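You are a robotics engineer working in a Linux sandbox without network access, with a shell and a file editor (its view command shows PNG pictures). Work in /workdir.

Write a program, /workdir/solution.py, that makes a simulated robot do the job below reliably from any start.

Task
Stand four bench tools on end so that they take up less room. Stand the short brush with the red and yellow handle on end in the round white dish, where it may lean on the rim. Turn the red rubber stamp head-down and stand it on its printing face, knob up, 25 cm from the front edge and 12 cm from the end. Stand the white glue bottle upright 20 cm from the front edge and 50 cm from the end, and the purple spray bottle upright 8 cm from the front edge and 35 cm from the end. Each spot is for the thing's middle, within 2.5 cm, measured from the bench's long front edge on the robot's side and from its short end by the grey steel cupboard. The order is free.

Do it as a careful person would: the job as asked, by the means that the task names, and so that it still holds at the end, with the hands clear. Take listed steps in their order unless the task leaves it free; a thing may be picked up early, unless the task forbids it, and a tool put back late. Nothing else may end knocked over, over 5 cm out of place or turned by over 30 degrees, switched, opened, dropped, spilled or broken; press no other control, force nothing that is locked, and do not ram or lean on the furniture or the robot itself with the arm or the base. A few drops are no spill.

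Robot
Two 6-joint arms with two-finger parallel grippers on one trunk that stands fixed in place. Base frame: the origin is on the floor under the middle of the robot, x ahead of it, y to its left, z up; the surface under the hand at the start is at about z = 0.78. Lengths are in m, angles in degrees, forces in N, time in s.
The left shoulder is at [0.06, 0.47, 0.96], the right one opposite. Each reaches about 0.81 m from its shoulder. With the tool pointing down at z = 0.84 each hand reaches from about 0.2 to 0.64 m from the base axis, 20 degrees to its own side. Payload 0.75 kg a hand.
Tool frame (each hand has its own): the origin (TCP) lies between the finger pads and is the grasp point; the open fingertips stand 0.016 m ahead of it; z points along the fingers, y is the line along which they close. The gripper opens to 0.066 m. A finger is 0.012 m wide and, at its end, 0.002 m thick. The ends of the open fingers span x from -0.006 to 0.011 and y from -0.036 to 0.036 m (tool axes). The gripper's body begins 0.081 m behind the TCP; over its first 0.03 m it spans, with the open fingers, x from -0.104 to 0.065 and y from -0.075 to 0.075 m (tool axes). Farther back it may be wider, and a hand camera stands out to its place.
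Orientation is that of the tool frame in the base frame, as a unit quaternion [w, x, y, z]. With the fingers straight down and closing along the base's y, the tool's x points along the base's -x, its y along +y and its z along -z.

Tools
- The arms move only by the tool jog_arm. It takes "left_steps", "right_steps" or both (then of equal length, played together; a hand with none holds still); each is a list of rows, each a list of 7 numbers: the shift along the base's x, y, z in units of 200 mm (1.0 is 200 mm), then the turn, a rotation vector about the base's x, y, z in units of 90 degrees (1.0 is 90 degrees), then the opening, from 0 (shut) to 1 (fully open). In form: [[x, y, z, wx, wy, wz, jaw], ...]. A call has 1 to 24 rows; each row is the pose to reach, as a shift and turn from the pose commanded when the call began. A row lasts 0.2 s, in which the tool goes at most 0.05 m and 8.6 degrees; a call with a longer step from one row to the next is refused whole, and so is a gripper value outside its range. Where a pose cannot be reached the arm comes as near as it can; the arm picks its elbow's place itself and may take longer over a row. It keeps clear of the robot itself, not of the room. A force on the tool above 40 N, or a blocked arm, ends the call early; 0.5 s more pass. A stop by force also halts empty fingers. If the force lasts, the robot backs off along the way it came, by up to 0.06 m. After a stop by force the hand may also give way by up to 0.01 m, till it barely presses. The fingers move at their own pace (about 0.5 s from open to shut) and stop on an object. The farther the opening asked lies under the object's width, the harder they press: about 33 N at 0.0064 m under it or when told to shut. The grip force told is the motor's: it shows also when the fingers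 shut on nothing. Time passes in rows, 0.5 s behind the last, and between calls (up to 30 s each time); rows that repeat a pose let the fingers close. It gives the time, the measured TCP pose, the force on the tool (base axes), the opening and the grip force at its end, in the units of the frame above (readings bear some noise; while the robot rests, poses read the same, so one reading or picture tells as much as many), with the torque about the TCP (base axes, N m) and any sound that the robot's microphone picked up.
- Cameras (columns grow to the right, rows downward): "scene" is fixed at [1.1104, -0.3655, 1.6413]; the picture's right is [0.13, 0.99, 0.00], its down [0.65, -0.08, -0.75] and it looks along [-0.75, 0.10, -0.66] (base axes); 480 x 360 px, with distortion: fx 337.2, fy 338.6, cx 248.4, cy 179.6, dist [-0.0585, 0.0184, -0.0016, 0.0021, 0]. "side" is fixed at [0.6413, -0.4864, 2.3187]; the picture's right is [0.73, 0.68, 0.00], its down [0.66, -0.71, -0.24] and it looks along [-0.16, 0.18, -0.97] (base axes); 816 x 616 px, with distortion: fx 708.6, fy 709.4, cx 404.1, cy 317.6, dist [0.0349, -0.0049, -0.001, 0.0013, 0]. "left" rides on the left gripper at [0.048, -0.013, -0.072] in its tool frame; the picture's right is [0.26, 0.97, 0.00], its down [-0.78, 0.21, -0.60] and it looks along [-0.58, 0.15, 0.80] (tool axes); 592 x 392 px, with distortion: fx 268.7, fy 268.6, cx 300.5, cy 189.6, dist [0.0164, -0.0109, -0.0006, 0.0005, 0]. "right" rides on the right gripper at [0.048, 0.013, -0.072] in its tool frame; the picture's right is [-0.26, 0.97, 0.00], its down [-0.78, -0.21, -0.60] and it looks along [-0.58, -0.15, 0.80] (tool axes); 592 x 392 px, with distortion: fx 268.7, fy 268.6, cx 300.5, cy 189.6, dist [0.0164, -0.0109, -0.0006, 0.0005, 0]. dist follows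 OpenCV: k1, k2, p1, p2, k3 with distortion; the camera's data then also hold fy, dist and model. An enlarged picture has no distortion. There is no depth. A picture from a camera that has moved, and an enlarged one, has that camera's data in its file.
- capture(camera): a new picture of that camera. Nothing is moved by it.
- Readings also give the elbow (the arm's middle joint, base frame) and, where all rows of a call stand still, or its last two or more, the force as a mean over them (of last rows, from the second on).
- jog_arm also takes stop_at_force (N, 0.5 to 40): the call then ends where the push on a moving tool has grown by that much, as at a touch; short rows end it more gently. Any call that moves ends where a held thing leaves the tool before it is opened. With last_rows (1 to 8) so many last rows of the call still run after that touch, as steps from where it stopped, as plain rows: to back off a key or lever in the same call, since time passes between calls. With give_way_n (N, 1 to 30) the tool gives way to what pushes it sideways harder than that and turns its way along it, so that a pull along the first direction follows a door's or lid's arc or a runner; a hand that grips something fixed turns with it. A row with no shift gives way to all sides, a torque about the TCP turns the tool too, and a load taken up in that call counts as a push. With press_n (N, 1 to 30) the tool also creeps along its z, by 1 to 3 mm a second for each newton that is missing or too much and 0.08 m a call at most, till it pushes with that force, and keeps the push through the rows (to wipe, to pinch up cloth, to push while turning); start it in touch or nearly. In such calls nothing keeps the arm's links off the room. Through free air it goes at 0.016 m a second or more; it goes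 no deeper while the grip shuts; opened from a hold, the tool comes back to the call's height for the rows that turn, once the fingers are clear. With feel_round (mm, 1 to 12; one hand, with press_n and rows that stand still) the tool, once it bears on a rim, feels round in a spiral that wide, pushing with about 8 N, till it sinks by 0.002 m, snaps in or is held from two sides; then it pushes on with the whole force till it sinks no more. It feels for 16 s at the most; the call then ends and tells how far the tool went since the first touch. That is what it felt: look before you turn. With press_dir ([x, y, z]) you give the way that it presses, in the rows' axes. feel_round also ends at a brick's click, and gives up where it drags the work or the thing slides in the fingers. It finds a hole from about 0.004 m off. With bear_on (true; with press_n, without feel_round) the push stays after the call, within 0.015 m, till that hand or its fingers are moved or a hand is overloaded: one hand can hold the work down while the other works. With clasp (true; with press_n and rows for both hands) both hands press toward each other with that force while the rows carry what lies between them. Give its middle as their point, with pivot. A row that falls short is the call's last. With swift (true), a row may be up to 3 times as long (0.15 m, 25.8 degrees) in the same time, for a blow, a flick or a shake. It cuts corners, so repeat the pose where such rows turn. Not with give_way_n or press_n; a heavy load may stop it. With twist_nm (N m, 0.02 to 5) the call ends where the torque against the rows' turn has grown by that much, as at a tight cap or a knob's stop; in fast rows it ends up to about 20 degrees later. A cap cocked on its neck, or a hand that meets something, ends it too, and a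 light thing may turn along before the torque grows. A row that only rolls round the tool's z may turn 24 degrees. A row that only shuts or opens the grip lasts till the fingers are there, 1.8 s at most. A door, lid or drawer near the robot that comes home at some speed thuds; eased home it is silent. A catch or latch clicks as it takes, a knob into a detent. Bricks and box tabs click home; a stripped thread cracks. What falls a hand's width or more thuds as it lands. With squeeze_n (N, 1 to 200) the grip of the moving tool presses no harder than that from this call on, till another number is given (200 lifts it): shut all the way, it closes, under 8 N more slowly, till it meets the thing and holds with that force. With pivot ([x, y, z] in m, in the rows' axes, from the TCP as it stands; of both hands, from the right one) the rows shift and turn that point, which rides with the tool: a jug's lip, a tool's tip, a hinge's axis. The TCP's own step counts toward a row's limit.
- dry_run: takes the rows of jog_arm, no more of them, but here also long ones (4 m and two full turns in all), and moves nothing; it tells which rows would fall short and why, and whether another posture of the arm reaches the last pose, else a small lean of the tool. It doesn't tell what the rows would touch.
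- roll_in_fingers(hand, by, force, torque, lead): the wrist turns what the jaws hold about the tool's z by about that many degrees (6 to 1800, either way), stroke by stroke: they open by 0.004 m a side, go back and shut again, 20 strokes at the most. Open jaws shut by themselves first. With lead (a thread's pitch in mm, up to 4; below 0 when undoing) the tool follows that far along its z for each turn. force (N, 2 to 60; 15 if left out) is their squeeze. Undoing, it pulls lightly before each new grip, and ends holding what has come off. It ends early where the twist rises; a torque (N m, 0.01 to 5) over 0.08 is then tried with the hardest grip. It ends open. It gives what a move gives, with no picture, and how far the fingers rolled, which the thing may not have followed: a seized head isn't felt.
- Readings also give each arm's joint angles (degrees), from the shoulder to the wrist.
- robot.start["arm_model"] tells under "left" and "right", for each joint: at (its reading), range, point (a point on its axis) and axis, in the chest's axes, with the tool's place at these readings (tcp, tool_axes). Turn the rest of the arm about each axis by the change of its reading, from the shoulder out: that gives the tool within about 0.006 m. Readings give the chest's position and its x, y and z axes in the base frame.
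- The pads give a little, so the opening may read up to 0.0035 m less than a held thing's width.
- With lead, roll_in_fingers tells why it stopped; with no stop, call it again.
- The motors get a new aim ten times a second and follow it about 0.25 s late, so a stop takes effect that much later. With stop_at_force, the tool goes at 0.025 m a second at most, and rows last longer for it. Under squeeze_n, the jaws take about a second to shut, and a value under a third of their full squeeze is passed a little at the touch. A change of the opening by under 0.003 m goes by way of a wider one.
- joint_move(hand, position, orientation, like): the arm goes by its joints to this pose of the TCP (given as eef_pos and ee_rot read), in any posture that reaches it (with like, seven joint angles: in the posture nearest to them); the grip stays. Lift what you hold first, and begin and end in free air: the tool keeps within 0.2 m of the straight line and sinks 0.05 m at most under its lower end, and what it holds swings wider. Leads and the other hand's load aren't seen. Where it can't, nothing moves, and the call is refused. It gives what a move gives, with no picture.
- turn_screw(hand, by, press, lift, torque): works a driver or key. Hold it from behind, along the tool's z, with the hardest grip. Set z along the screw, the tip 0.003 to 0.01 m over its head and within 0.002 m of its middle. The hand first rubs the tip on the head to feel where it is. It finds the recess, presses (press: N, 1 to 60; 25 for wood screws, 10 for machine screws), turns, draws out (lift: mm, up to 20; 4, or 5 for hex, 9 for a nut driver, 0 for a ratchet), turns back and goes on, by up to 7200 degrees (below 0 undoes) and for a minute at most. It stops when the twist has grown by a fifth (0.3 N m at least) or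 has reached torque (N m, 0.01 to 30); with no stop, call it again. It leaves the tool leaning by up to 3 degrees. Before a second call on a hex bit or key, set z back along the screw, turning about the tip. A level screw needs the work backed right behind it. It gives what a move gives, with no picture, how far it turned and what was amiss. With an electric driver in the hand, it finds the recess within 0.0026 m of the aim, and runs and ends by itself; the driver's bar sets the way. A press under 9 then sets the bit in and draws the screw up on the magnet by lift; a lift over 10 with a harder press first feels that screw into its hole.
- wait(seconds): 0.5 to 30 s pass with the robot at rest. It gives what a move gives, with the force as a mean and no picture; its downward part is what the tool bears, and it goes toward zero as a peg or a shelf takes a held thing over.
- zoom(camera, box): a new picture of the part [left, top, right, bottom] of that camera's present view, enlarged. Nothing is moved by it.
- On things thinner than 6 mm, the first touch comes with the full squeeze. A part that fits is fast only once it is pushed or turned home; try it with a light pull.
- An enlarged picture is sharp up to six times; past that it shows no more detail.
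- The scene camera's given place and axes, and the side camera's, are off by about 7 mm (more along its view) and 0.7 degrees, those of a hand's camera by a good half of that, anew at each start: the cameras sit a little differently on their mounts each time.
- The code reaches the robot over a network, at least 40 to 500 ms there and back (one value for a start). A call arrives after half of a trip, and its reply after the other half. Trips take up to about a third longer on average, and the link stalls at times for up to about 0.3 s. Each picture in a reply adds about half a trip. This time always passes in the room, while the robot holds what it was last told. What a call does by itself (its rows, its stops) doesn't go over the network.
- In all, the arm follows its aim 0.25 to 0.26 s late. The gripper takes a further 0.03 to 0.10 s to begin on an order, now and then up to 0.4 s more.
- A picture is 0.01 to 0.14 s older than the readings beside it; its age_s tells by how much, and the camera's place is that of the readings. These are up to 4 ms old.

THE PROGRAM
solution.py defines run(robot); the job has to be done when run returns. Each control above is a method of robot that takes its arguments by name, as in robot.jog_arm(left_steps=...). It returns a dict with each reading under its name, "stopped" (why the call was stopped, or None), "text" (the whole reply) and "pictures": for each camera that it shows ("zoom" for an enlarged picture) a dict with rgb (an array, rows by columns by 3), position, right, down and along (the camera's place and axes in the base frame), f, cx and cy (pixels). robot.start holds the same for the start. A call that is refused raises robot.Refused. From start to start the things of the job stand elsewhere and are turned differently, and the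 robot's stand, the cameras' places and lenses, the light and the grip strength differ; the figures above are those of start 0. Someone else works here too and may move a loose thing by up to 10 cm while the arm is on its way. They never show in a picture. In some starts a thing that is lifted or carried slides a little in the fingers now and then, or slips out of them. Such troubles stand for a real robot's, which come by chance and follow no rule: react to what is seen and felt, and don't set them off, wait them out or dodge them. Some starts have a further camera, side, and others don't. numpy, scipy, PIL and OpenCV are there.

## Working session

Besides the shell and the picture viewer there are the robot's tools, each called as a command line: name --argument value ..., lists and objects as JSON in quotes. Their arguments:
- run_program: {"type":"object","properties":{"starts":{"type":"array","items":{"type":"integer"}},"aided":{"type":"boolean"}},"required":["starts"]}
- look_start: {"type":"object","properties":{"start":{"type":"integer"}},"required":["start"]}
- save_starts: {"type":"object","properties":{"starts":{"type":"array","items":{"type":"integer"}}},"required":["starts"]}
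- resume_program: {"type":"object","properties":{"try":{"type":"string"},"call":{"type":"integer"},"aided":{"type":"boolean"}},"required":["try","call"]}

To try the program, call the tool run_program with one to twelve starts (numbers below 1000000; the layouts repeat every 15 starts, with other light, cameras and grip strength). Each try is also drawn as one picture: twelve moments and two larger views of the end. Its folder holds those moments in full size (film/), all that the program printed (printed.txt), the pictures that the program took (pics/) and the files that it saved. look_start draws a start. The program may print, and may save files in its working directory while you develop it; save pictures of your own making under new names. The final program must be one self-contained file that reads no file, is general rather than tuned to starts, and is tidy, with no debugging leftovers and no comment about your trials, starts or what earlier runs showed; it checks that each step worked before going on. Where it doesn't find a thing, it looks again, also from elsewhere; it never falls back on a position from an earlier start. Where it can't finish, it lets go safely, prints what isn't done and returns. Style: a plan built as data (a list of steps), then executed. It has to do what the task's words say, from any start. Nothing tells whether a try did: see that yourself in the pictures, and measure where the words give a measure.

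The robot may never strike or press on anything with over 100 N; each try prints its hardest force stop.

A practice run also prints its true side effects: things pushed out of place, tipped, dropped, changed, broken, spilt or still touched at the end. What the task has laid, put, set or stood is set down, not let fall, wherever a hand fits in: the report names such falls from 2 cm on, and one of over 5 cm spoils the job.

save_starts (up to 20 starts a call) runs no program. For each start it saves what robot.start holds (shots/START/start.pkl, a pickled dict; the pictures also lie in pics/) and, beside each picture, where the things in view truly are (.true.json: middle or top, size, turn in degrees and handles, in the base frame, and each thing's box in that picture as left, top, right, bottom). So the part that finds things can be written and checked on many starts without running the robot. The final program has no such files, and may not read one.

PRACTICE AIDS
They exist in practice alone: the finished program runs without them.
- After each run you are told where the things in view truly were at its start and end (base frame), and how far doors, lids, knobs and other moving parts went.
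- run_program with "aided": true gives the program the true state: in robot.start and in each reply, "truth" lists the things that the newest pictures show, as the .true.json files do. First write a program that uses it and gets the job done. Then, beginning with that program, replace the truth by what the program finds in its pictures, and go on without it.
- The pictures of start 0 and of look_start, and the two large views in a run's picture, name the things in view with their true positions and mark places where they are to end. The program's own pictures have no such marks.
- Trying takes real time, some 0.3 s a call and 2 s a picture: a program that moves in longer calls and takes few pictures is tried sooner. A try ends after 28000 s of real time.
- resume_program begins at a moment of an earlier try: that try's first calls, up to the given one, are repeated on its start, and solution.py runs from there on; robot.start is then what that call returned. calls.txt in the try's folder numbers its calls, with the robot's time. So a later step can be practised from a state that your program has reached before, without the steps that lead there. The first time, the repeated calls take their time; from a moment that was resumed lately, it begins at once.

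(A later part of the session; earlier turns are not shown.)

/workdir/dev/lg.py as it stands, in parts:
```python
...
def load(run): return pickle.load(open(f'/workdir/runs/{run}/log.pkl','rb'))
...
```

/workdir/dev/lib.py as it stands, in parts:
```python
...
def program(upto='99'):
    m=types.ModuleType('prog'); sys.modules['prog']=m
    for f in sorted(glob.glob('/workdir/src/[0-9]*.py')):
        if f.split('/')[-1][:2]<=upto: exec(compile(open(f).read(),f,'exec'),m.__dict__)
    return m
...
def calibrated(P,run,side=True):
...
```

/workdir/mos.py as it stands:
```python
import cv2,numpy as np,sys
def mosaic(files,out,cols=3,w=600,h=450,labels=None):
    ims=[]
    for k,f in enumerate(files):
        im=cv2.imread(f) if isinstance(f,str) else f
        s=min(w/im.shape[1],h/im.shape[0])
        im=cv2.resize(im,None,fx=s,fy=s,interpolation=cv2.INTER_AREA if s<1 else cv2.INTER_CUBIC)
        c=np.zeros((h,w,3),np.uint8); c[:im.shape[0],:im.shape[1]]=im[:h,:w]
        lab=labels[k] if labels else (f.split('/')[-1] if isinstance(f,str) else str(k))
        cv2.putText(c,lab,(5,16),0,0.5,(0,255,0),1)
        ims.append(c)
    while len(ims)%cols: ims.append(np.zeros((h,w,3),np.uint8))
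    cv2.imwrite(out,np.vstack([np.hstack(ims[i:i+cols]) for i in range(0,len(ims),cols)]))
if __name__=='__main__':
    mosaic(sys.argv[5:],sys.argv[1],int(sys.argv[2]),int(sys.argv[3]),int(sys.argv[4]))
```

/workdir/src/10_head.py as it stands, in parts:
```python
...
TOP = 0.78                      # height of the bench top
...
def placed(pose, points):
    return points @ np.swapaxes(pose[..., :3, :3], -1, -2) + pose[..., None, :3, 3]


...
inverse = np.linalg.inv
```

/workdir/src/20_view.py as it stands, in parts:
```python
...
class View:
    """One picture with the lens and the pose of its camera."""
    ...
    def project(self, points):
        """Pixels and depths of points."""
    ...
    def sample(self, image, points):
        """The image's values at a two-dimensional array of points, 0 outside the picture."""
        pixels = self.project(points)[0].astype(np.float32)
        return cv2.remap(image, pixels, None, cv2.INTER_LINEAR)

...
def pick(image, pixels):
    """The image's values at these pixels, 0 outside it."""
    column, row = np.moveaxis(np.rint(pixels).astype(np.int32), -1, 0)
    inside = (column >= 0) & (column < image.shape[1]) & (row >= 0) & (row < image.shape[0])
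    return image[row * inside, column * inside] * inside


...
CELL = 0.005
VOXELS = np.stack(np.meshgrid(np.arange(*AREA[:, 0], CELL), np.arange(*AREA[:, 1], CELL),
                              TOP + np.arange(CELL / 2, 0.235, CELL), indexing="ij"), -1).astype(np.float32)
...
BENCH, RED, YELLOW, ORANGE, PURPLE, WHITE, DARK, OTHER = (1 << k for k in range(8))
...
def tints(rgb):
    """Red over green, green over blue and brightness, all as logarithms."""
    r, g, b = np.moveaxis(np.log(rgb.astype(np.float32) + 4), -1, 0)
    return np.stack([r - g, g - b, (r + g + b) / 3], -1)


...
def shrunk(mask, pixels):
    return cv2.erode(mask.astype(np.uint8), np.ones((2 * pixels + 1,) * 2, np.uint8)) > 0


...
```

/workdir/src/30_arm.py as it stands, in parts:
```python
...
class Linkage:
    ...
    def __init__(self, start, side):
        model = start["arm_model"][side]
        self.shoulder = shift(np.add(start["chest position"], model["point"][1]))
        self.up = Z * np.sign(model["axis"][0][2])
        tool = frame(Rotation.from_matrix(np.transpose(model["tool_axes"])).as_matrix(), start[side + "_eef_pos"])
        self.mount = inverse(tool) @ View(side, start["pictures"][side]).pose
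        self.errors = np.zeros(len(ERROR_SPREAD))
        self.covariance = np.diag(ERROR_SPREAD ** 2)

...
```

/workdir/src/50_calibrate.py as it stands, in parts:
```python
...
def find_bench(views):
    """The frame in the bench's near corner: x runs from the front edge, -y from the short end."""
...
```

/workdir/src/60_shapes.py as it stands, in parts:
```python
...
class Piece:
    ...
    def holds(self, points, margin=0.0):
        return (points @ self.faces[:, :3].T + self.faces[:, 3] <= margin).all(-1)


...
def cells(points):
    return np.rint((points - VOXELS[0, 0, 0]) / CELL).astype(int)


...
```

View /workdir/v/a.png

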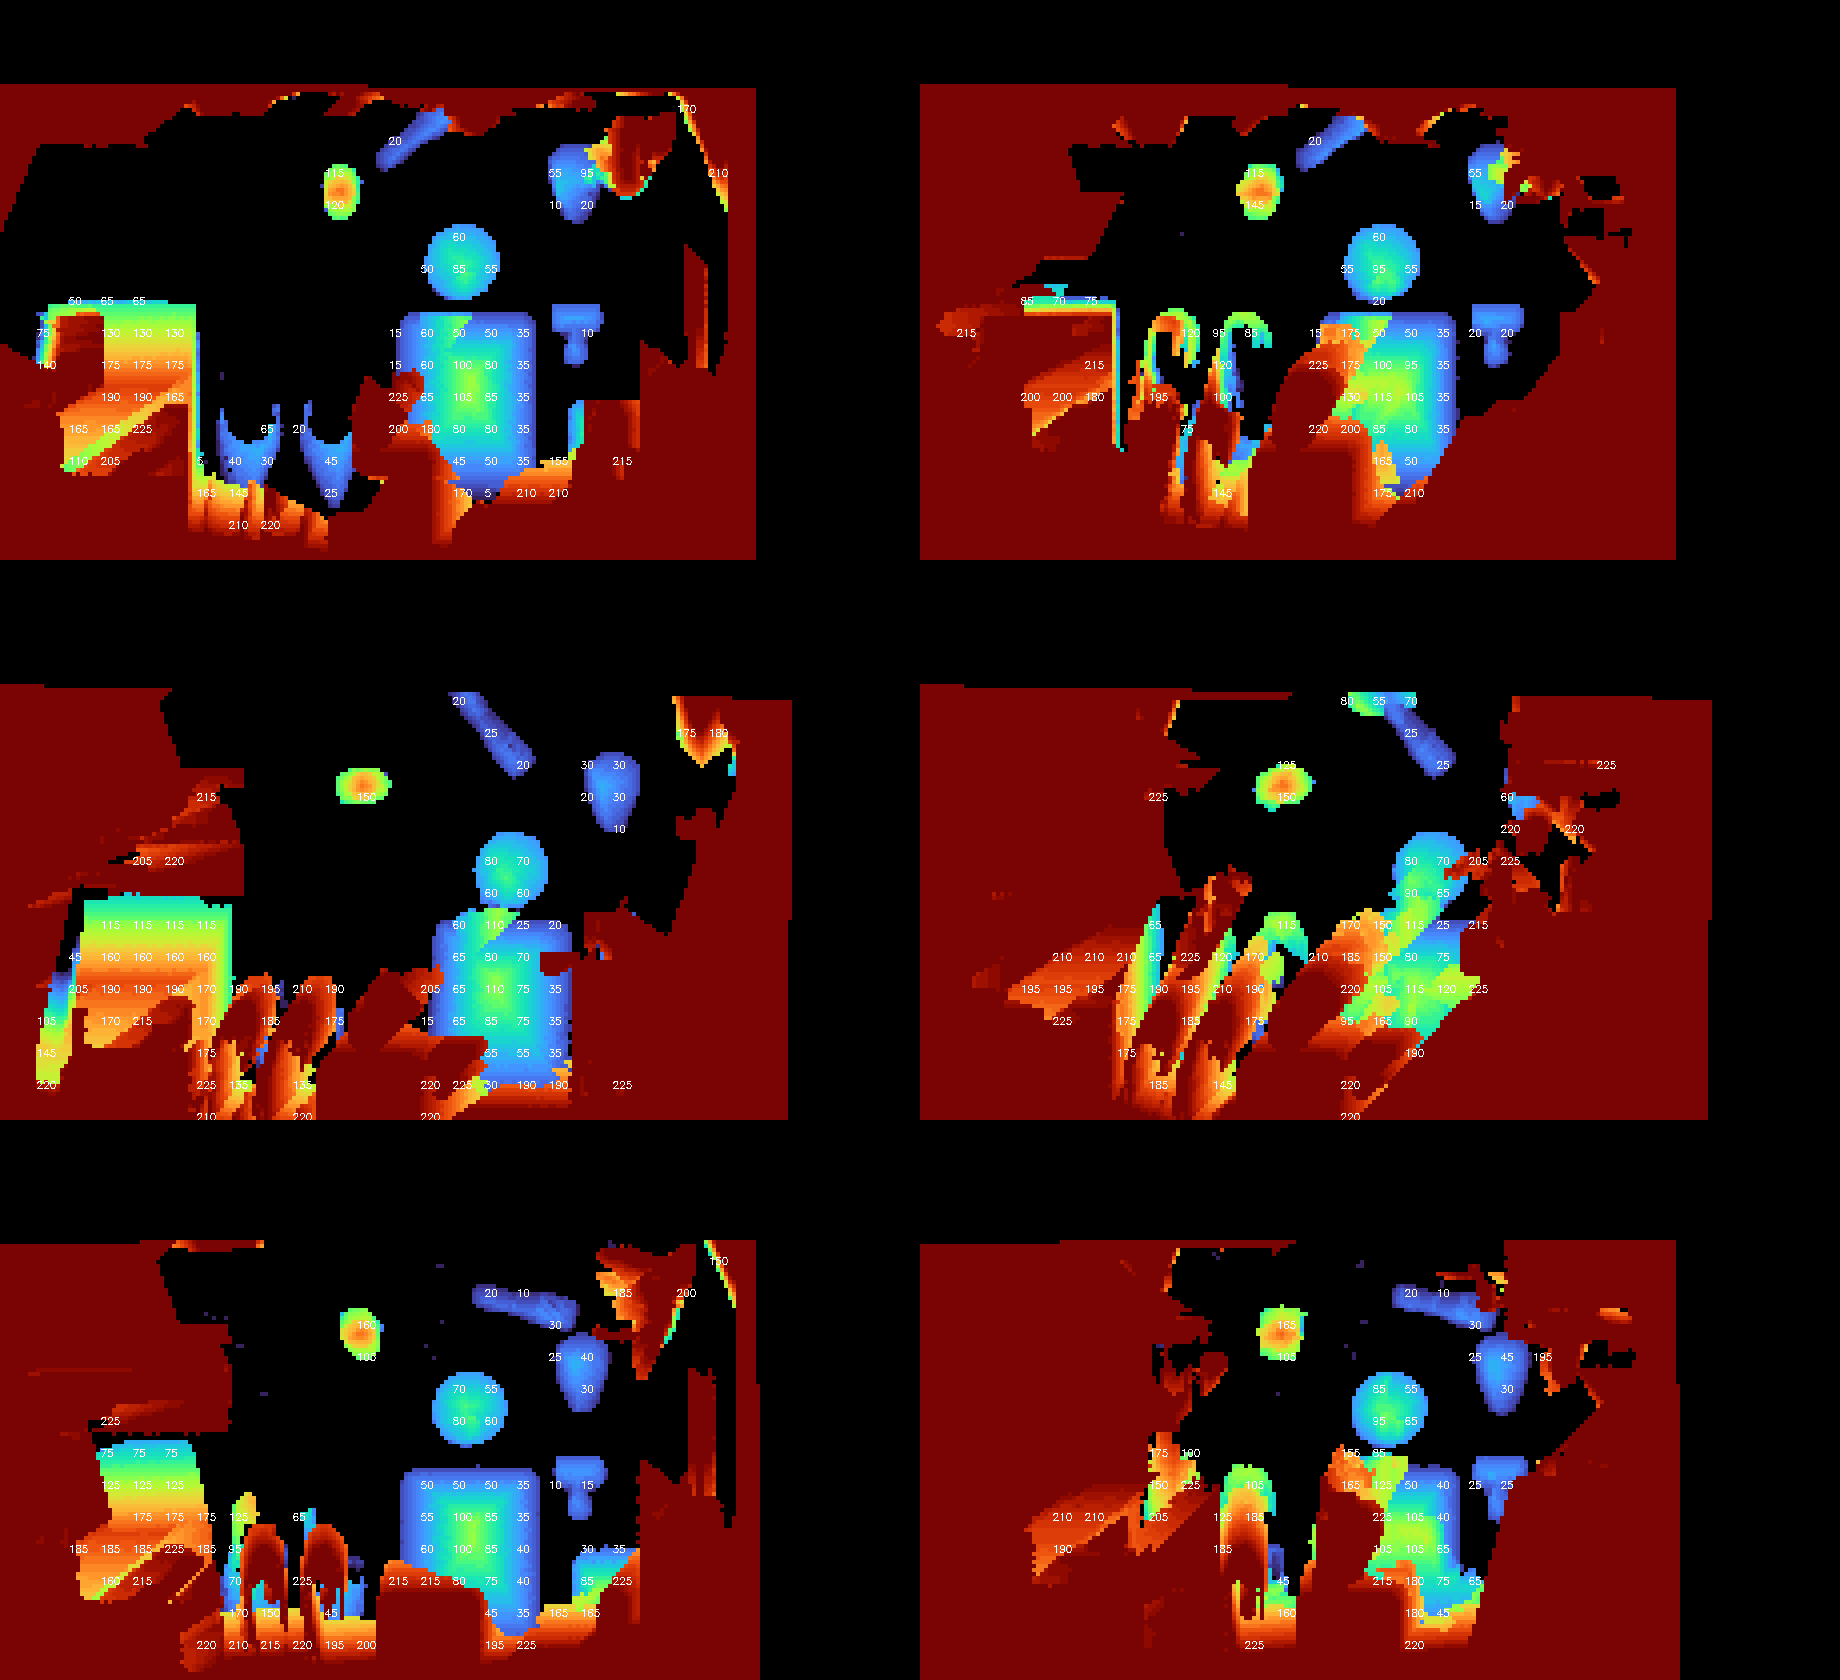

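```bash
cd /workdir; cat > src/70_room.py <<'E'


# --------------------------------------------------------------------------------------- room

STAND_FRONT, STAND_TOP = 0.2, 0.8       # the robot's own stand


def seen_through(view):
    """The voxels through which a picture shows nothing but the bench top."""
    off = tints(cv2.GaussianBlur(view.rgb, (0, 0), 1.5)) - view.tint.astype(np.float32)
    plain = (cv2.inRange(off, (-0.05, -0.045, -0.45), (0.12, 0.06, 0.3)) > 0) & (view.colours == BENCH)
    gaps = ndimage.label(~plain)[0]
    plain |= np.bincount(gaps.ravel())[gaps] < 60
    return pick(shrunk(plain, 2), view.project(VOXELS)[0])


def filled(shape, pose):
    """The voxels that a thing takes up."""
    taken = np.zeros(VOXELS.shape[:3], bool)
    ends = cells(placed(pose, shape.corners))
    box = tuple(slice(max(low, 0), max(high + 1, 0)) for low, high in zip(ends.min(0), ends.max(0)))
    points = placed(inverse(pose), VOXELS[box])
    taken[box] = np.any([piece.holds(points, CELL / 3) for piece in shape.pieces], axis=0)
    return taken


class Room:
    """The bench, and how high whatever else stands on it may be, from all the pictures taken in."""

    def __init__(self, views):
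        self.bench = find_bench(views)
        self.inward = (placed(inverse(self.bench), VOXELS[:, :, 0])[..., :2] * (1, -1)).min(-1)
        self.free = np.zeros(VOXELS.shape[:3], bool)
        self.take_in(views)

    def take_in(self, views):
        for view in views:
            self.free |= seen_through(view)

    def discount(self, shape, pose):
        """Nothing else stands where a known thing does."""
        self.free[ndimage.binary_dilation(filled(shape, pose).any(2), iterations=2)] = True

    def clutter(self):
        """The voxels that may be taken by what stands on the bench."""
        taken = ~self.free & (self.inward > 0)[..., None]
        feet = ndimage.binary_opening(taken[..., :3].any(2) & (self.inward > 0.025), np.ones((2, 2)))
        near = ndimage.distance_transform_edt(~feet) * CELL < 0.022
        begun = np.logical_or.accumulate(taken & (VOXELS[..., 2] < TOP + 0.08), axis=2)
        ended = np.logical_or.accumulate(begun & ~taken, axis=2)
        return ~ended & (near & begun.any(2))[..., None]
E
cat > /tmp/r2.py <<'E'
from dev.lib import *
from mos import mosaic
from scipy import ndimage
P=program('70'); ims=[]; poses=pickle.load(open('/tmp/cal/things1.pkl','rb'))
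for run,side in (('009_start1',True),('010_start21',False),('010_start28',False),('010_start18',False),('010_start24',True),('010_start25',False)):
        d,c,views=calibrated(P,run,side); R=P.Room(views)
        for sh in (P.BRUSH,P.STAMP,P.GLUE,P.SPRAY,P.DISH): R.discount(sh,poses[run,sh.name])
        occ=R.clutter()
        h=(occ*np.arange(1,occ.shape[2]+1)).max(2)*5
        im=cv2.applyColorMap(np.uint8(h/235*255),cv2.COLORMAP_TURBO); im[h==0]=0
        for sh in (P.BRUSH,P.STAMP,P.GLUE,P.SPRAY,P.DISH): im[P.filled(sh,poses[run,sh.name]).any(2)]=(150,150,150)
        im[(R.inward<0)&(h==0)]=50
        im=cv2.resize(im,None,fx=4,fy=4,interpolation=0)
        for i in range(3,h.shape[0],8):
            for j in range(3,h.shape[1],8):
                if 0<h[i,j]<230: cv2.putText(im,str(h[i,j]),(j*4-8,i*4+4),0,0.33,(255,255,255))
        ims.append(im[40:500])
mosaic(ims,'v/a.png',2,920,460,['']*6)
# platform
d,c,views=calibrated(P,'009_start1'); ims=[]
s0=d['log'][0][2]['pictures']; vs=[P.View(k,s0[k]) for k in ('scene','side')]; vs[0].pose=c['poses'][0]; vs[1].pose=c['poses'][1]
for z in (0.76,0.78,0.80,0.82,0.84):
    G=np.stack(np.broadcast_arrays(np.arange(0.1,0.26,0.001)[:,None],np.arange(-0.8,0.8,0.001),z),-1).astype(np.float32)
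    a,b=[np.clip(v.sample(v.rgb,G).mean(-1)*2.5,0,255).astype(np.uint8) for v in vs]; ims.append(np.dstack([a,b,a]))
cv2.imwrite('v/b.png',np.vstack(ims))
E
python3 /tmp/r2.py
```

```text
(no output)
```

View /workdir/v/a.png

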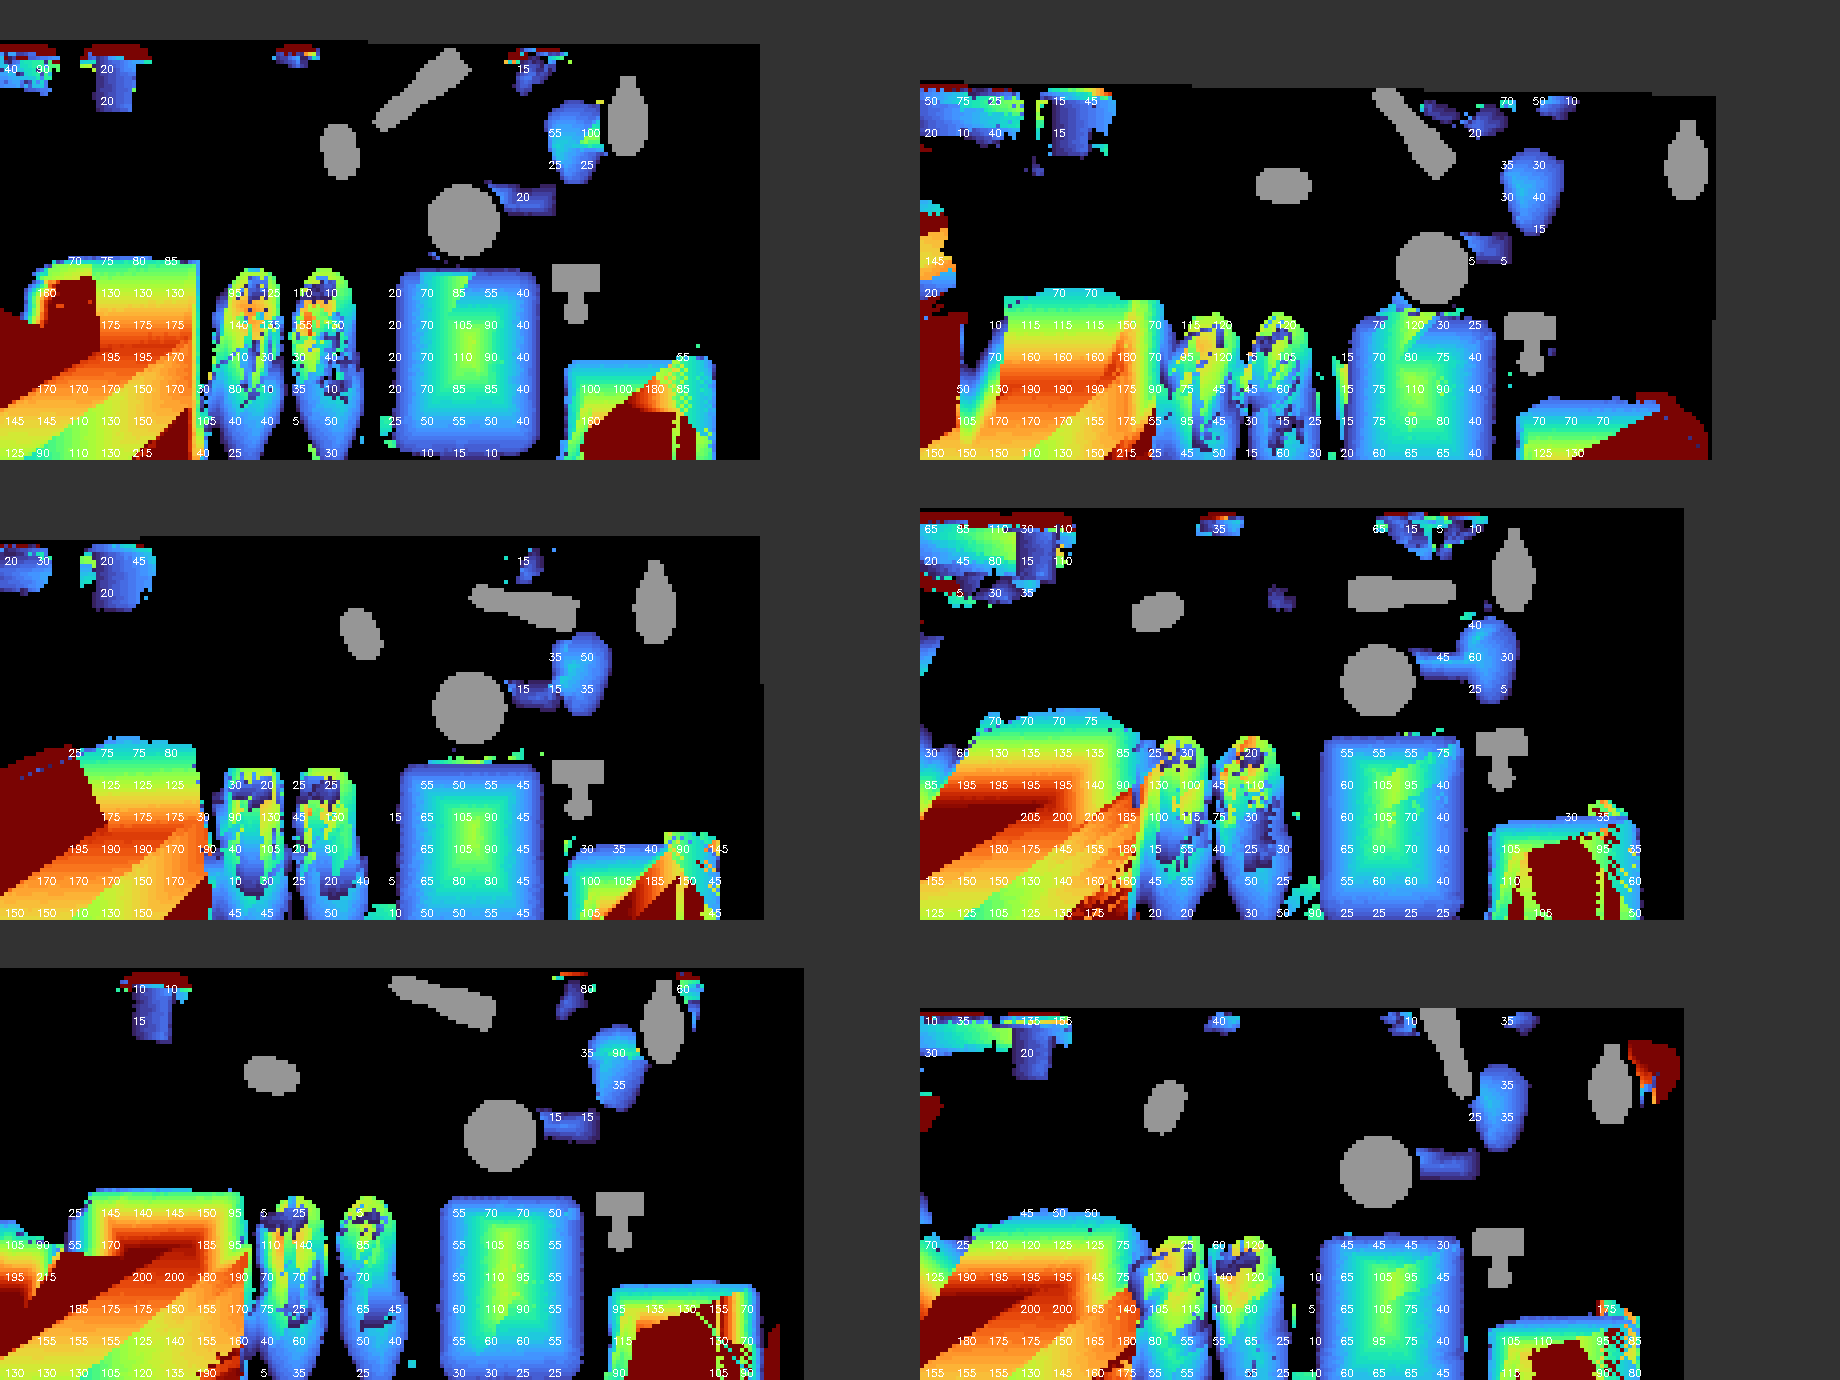

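View /workdir/v/b.png

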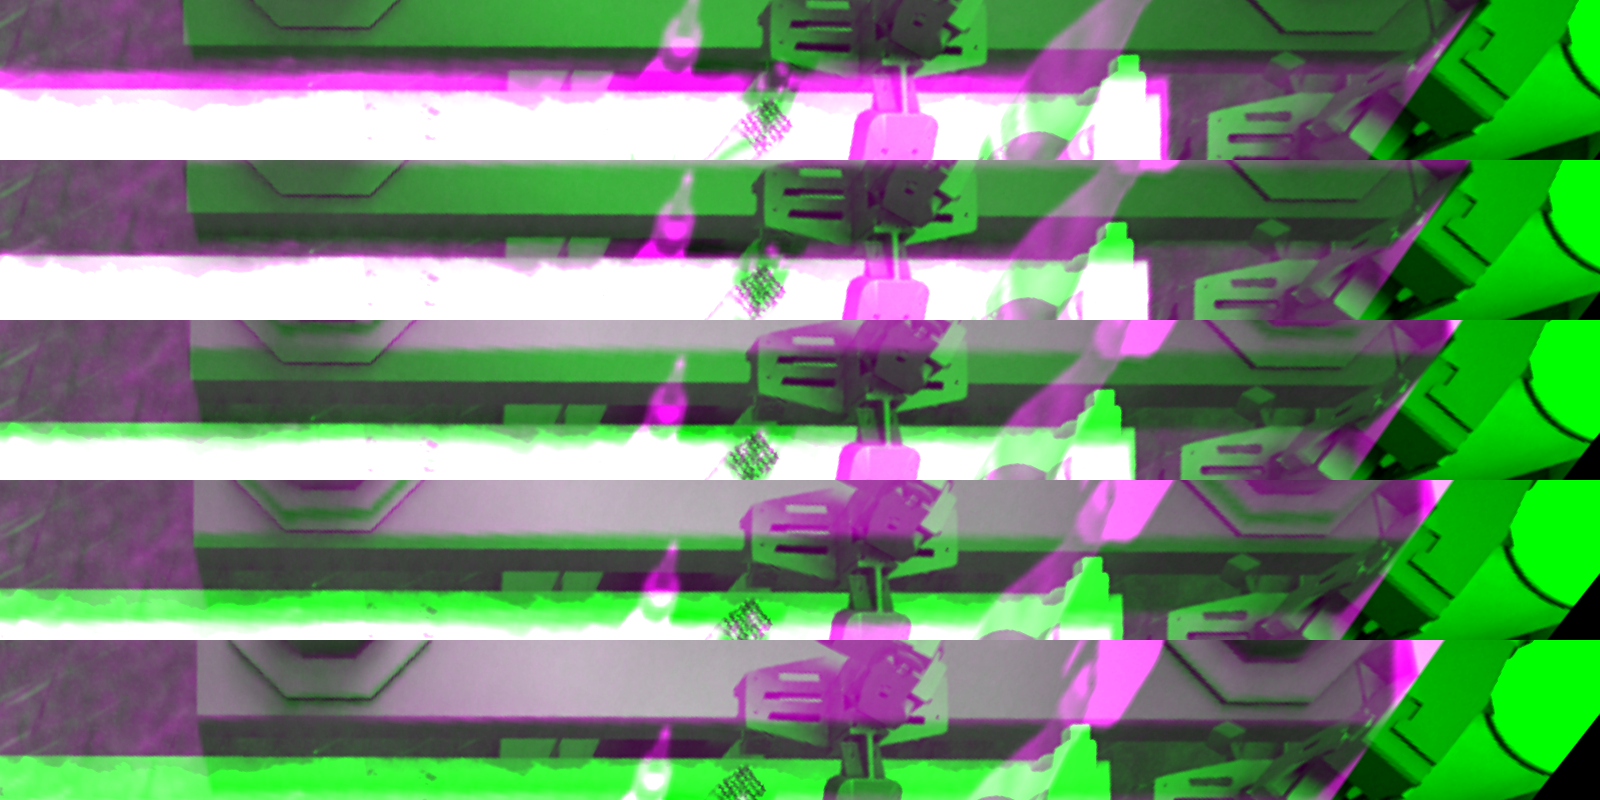

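```bash
cd /workdir; wc -l src/*.py dev/*.py; cat src/10_head.py src/20_view.py
```

```text
   86 src/10_head.py
  207 src/20_view.py
  111 src/30_arm.py
   78 src/40_motion.py
  116 src/50_calibrate.py
  219 src/60_shapes.py
   51 src/70_room.py
   96 dev/base0.py
   26 dev/base1.py
   15 dev/cal0.py
   20 dev/e1.py
   32 dev/e2.py
   32 dev/e3.py
   19 dev/lg.py
   61 dev/lib.py
    3 dev/mk.py
   23 dev/rec.py
   47 dev/vis0.py
   57 dev/vis1.py
   27 dev/x_survey.py
 1326 total
"""Stands a brush, a stamp, a glue bottle and a spray bottle on end on the bench.

The specks on the bench top serve as landmarks: they calibrate the cameras and the arms against
each other. Things are found by fitting their shapes to the pictures, and every move is planned
round what the pictures show. PLAN, at the end of the file, lists the steps; run() executes them.
"""
from dataclasses import dataclass
from functools import cached_property

import cv2
import numpy as np
from scipy import ndimage
from scipy.cluster.hierarchy import fclusterdata
from scipy.spatial import ConvexHull, cKDTree
from scipy.spatial.transform import Rotation

TOP = 0.78                      # height of the bench top
DEG = np.pi / 180
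X, Y, Z = np.eye(3)


class Trouble(Exception):
    """An attempt cannot go on as planned."""


# ---------------------------------------------------------------------------------- geometry
# Poses are 4x4 matrices; all helpers also take stacks of them.

def frame(rotation=np.eye(3), position=(0, 0, 0)):
    rotation, position = np.asarray(rotation), np.asarray(position)
    pose = np.zeros(np.broadcast_shapes(rotation.shape[:-2], position.shape[:-1]) + (4, 4))
    pose[..., :3, :3], pose[..., :3, 3], pose[..., 3, 3] = rotation, position, 1
    return pose


def shift(position):
    return frame(position=position)


def turn(axis, angle):
    """Rotation about a unit axis."""
    angle = np.asarray(angle, float)[..., None, None]
    cross = np.array([[0, -axis[2], axis[1]], [axis[2], 0, -axis[0]], [-axis[1], axis[0], 0]])
    return frame(np.eye(3) + np.sin(angle) * cross + (1 - np.cos(angle)) * (cross @ cross))


def twist(six):
    """Pose from a shift and a rotation vector."""
    return frame(Rotation.from_rotvec(six[..., 3:]).as_matrix(), six[..., :3])


def nudged(pose, six):
    """The pose shifted, and turned about its own origin, in base axes."""
    step = twist(six)
    return frame(step[..., :3, :3] @ pose[..., :3, :3], pose[..., :3, 3] + step[..., :3, 3])


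def difference(pose, origin):
    """The six numbers that nudge origin to pose."""
    rotation = pose[..., :3, :3] @ np.swapaxes(origin[..., :3, :3], -1, -2)
    return np.concatenate([pose[..., :3, 3] - origin[..., :3, 3],
                           Rotation.from_matrix(rotation).as_rotvec()], -1)


def apart(pose, other):
    """Distance and angle between two poses."""
    six = difference(pose, other)
    return np.linalg.norm(six[..., :3], axis=-1), np.linalg.norm(six[..., 3:], axis=-1)


def between(start, end, count):
    """Poses on the straight way from start to end, both included."""
    return nudged(start, np.linspace(0, 1, count)[:, None] * difference(end, start))


def placed(pose, points):
    return points @ np.swapaxes(pose[..., :3, :3], -1, -2) + pose[..., None, :3, 3]


def jacobian(function, at, step=1e-5):
    base = function(at)
    return np.stack([(function(at + d) - base) / step for d in np.eye(len(at)) * step], -1)


inverse = np.linalg.inv


# ----------------------------------------------------------------------------------- pictures

class View:
    """One picture with the lens and the pose of its camera."""

    def __init__(self, camera, picture):
        self.camera, self.rgb = camera, picture["rgb"]
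        axes = np.array([picture["right"], picture["down"], picture["along"]]).T
        self.pose = frame(Rotation.from_matrix(axes).as_matrix(), picture["position"])
        self.focal = np.array([picture["f"], picture.get("fy", picture["f"])])
        self.centre = np.array([picture["cx"], picture["cy"]])
        self.dist = np.array(picture.get("dist", np.zeros(5)), float)
        self.size = np.array(self.rgb.shape[1::-1])
        self.tint = bench_tint(self.rgb)
        self.colours = name_colours(self.rgb, self.tint)

    def project(self, points):
        """Pixels and depths of points."""
        local = (points - self.pose[:3, 3].astype(points.dtype)) @ self.pose[:3, :3].astype(points.dtype)
        depth = local[..., 2]
        ahead = np.maximum(depth, 1e-3)
        x, y = np.clip(local[..., 0] / ahead, -1.8, 1.8), np.clip(local[..., 1] / ahead, -1.8, 1.8)
        if self.dist.any():
            k1, k2, p1, p2, k3 = self.dist.tolist()
            r = x * x + y * y
            gain = 1 + r * (k1 + r * (k2 + r * k3))
            x, y = (x * gain + 2 * p1 * x * y + p2 * (r + 2 * x * x),
                    y * gain + p1 * (r + 2 * y * y) + 2 * p2 * x * y)
        pixels = np.stack([x, y], -1) * self.focal.astype(points.dtype) + self.centre.astype(points.dtype)
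        return np.where(depth[..., None] > 0.01, pixels, -1000), depth

    def sample(self, image, points):
        """The image's values at a two-dimensional array of points, 0 outside the picture."""
        pixels = self.project(points)[0].astype(np.float32)
        return cv2.remap(image, pixels, None, cv2.INTER_LINEAR)

    def colours_at(self, pixels):
        return pick(self.colours, pixels)

    @cached_property
    def voxels(self):
        """The colour behind each voxel."""
        return self.colours_at(self.project(VOXELS)[0])


def pick(image, pixels):
    """The image's values at these pixels, 0 outside it."""
    column, row = np.moveaxis(np.rint(pixels).astype(np.int32), -1, 0)
    inside = (column >= 0) & (column < image.shape[1]) & (row >= 0) & (row < image.shape[0])
    return image[row * inside, column * inside] * inside


AREA = np.array([[0.1, -0.6], [0.8, 0.55]])     # the part of the base's xy plane that is mapped
MM = 0.001
BENCH_TINT = np.array([0.23, 0.18, 5.0])
FLOOR_PLAN = np.stack(np.broadcast_arrays(
    np.arange(*AREA[:, 0], MM)[:, None], np.arange(*AREA[:, 1], MM), TOP), -1).astype(np.float32)
CELL = 0.005
VOXELS = np.stack(np.meshgrid(np.arange(*AREA[:, 0], CELL), np.arange(*AREA[:, 1], CELL),
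                              TOP + np.arange(CELL / 2, 0.235, CELL), indexing="ij"), -1).astype(np.float32)

# Colours are bits, so that they can be combined. Their limits are tints relative to the bench's.
BENCH, RED, YELLOW, ORANGE, PURPLE, WHITE, DARK, OTHER = (1 << k for k in range(8))
COLOUR_LIMITS = {
    DARK: ((-0.5, -0.42, -9), (0.2, 0.2, -0.55)),
    WHITE: ((-0.5, -0.42, -0.55), (-0.12, 0.05, 9)),
    BENCH: ((-0.12, -0.1, -0.75), (0.2, 0.25, 0.4)),
    OTHER: ((-0.12, -0.1, -0.75), (-0.055, 0.02, -0.2)),
    RED: ((0.35, -0.35, -9), (9, 0.45, 9)),
    YELLOW: ((-0.25, 0.3, -9), (0.15, 9, 9)),
    ORANGE: ((0.15, 0.45, -9), (0.6, 9, 9)),
    PURPLE: ((-0.3, -9, -9), (0.6, -0.42, 9)),
}


def tints(rgb):
    """Red over green, green over blue and brightness, all as logarithms."""
    r, g, b = np.moveaxis(np.log(rgb.astype(np.float32) + 4), -1, 0)
    return np.stack([r - g, g - b, (r + g + b) / 3], -1)


def bench_tint(rgb):
    """The colour in which a picture shows the bench top."""
    tint = tints(rgb[::2, ::2])
    salmon = ((tint > (0.12, 0.02, 4.2)) & (tint < (0.55, 0.4, 6))).all(-1)
    return np.median(tint[salmon], axis=0) if salmon.sum() > 200 else BENCH_TINT


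def name_colours(rgb, bench):
    tint = tints(cv2.GaussianBlur(rgb, (0, 0), 0.7)) - bench.astype(np.float32)
    colours = np.full(rgb.shape[:2], OTHER, np.uint8)
    for colour, (low, high) in COLOUR_LIMITS.items():
        colours[cv2.inRange(tint, low, high) > 0] = colour
    return colours


def bare_bench(image, tint):
    """Where an image shows the bench top, its specks included."""
    off = tints(cv2.GaussianBlur(image, (0, 0), 1)) - tint
    bare = (abs(off[..., 0]) < 0.14) & (abs(off[..., 1]) < 0.11) & (off[..., 2] > -0.6)
    bare = cv2.morphologyEx(bare.astype(np.uint8), cv2.MORPH_OPEN, np.ones((3, 3), np.uint8))
    holes = ndimage.label(bare == 0)[0]
    return (bare > 0) | (np.bincount(holes.ravel())[holes] < 250)


def shrunk(mask, pixels):
    return cv2.erode(mask.astype(np.uint8), np.ones((2 * pixels + 1,) * 2, np.uint8)) > 0


@dataclass
class Specks:
    """Light and dark specks of the bench top as one picture shows them."""
    rays: np.ndarray            # directions in the camera's axes
    signs: np.ndarray           # 1 for light, -1 for dark
    spread: np.ndarray          # how far each may be off on the bench

    def on_bench(self, camera):
        rays = self.rays @ camera[:3, :3].T
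        return camera[:2, 3] + rays[:, :2] * (TOP - camera[2, 3]) / np.minimum(rays[:, 2:], -0.05)

    def marks(self, camera):
        return np.c_[self.on_bench(camera), self.signs]

    def __getitem__(self, chosen):
        return Specks(self.rays[chosen], self.signs[chosen], self.spread[chosen])

    def joined(self, other, camera):
        """With the further specks of another picture from the same place."""
        new = other[cKDTree(self.marks(camera)).query(other.marks(camera))[0] > 0.003]
        return Specks(*(np.concatenate(pair) for pair in zip(vars(self).values(), vars(new).values())))


def find_specks(view):
    plan = view.sample(view.rgb, FLOOR_PLAN)
    bare = shrunk(bare_bench(plan, view.tint), 3)
    weight = bare.astype(np.float32)
    light = np.log(plan[..., 1:].mean(-1, dtype=np.float32) + 4) * weight
    fine, coarse = (cv2.GaussianBlur(light, (0, 0), s) / (cv2.GaussianBlur(weight, (0, 0), s) + 1e-4)
                    for s in (2, 6))
    inner = np.pad(shrunk(bare, 4)[1:-1, 1:-1], 1)
    points, signs = [], []
    for sign in (1, -1):
        u = sign * (fine - coarse)
        i, j = np.nonzero((u == cv2.dilate(u, np.ones((7, 7), np.uint8))) & (u > 0.025) & inner)
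        gx, gy = (u[i + 1, j] - u[i - 1, j]) / 2, (u[i, j + 1] - u[i, j - 1]) / 2
        xx, yy = u[i + 1, j] + u[i - 1, j] - 2 * u[i, j], u[i, j + 1] + u[i, j - 1] - 2 * u[i, j]
        xy = (u[i + 1, j + 1] + u[i - 1, j - 1] - u[i + 1, j - 1] - u[i - 1, j + 1]) / 4
        det = xx * yy - xy * xy
        round_ = det > 0.16 * (xx + yy) ** 2
        peak = np.c_[xy * gy - yy * gx, xy * gx - xx * gy, 0 * det][round_] / det[round_, None]
        points.append(FLOOR_PLAN[i, j][round_] + peak * MM)
        signs.append(np.full(len(peak), sign))
    rays = (np.vstack(points) - view.pose[:3, 3]) @ view.pose[:3, :3]
    pixel = rays[:, 2] ** 2 / view.focal[0] / (view.pose[2, 3] - TOP)
    specks = Specks(rays / np.linalg.norm(rays, axis=1, keepdims=True), np.concatenate(signs),
                    0.0003 + 0.2 * pixel)
    return specks[pixel < 0.0045]


@dataclass
class Match:
    pose: np.ndarray            # of the camera
    information: np.ndarray     # what the specks alone tell of that pose, 6x6
    specks: np.ndarray          # indices of the matched specks
    marks: np.ndarray           # indices of their landmarks


def match_specks(specks, marks, guess, covariance, least):
    """The camera pose near the guess that lays the most specks on the landmarks, or None."""
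    if min(len(specks.rays), len(marks)) < least:
        return None

    def on_bench(six):
        return specks.on_bench(nudged(guess, six))

    cell, tree, prior = 0.004, cKDTree(marks), inverse(covariance)
    draws = np.random.default_rng(0).multivariate_normal(np.zeros(6), covariance, 300)
    draws[0] = 0
    wander = np.median([np.linalg.norm(on_bench(d) - on_bench(draws[0]), axis=1) for d in draws[:30]])
    cells = int(min(4 * wander, 0.09) / cell) + 2
    alike = specks.signs[:, None] == marks[:, 2]
    votes = []
    for six in draws[:300 if wander > 0.008 else 30]:
        gaps = (marks[None, :, :2] - on_bench(six)[:, None])[alike] / cell + cells
        gaps = gaps[((gaps > 0) & (gaps < 2 * cells)).all(1)].astype(int)
        tally = np.bincount(gaps @ (2 * cells, 1), minlength=4 * cells ** 2).reshape(2 * cells, -1)
        tally = tally[1:, 1:] + tally[:-1, 1:] + tally[1:, :-1] + tally[:-1, :-1]
        peak = np.array(np.unravel_index(tally.argmax(), tally.shape))
        votes.append((tally.max(), six + np.r_[(peak + 1 - cells) * cell, 0, 0, 0, 0]))
    best = None
    for _, six in sorted(votes, key=lambda vote: -vote[0])[:8]:
        for tolerance in (0.007, 0.005, 0.004, 0.003, 0.002, 0.002, 0.002):
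            points = on_bench(six)
            gaps, nearest = tree.query(np.c_[points, specks.signs])
            hit = gaps < tolerance
            slope = (jacobian(on_bench, six) / specks.spread[:, None, None])[hit]
            miss = ((marks[nearest, :2] - points) / specks.spread[:, None])[hit]
            weight = 1 / (1 + (miss ** 2).sum(1) / (2 + tolerance / MM))
            information = np.einsum("n,nia,nib->ab", weight, slope, slope)
            six = six + np.linalg.solve(information + prior,
                                        np.einsum("n,nia,ni->a", weight, slope, miss) - prior @ six)
        if hit.sum() >= least and six @ prior @ six < 60:
            best = Match(nudged(guess, six), information, np.nonzero(hit)[0], nearest[hit])
            least = hit.sum() + 1
    return best
```

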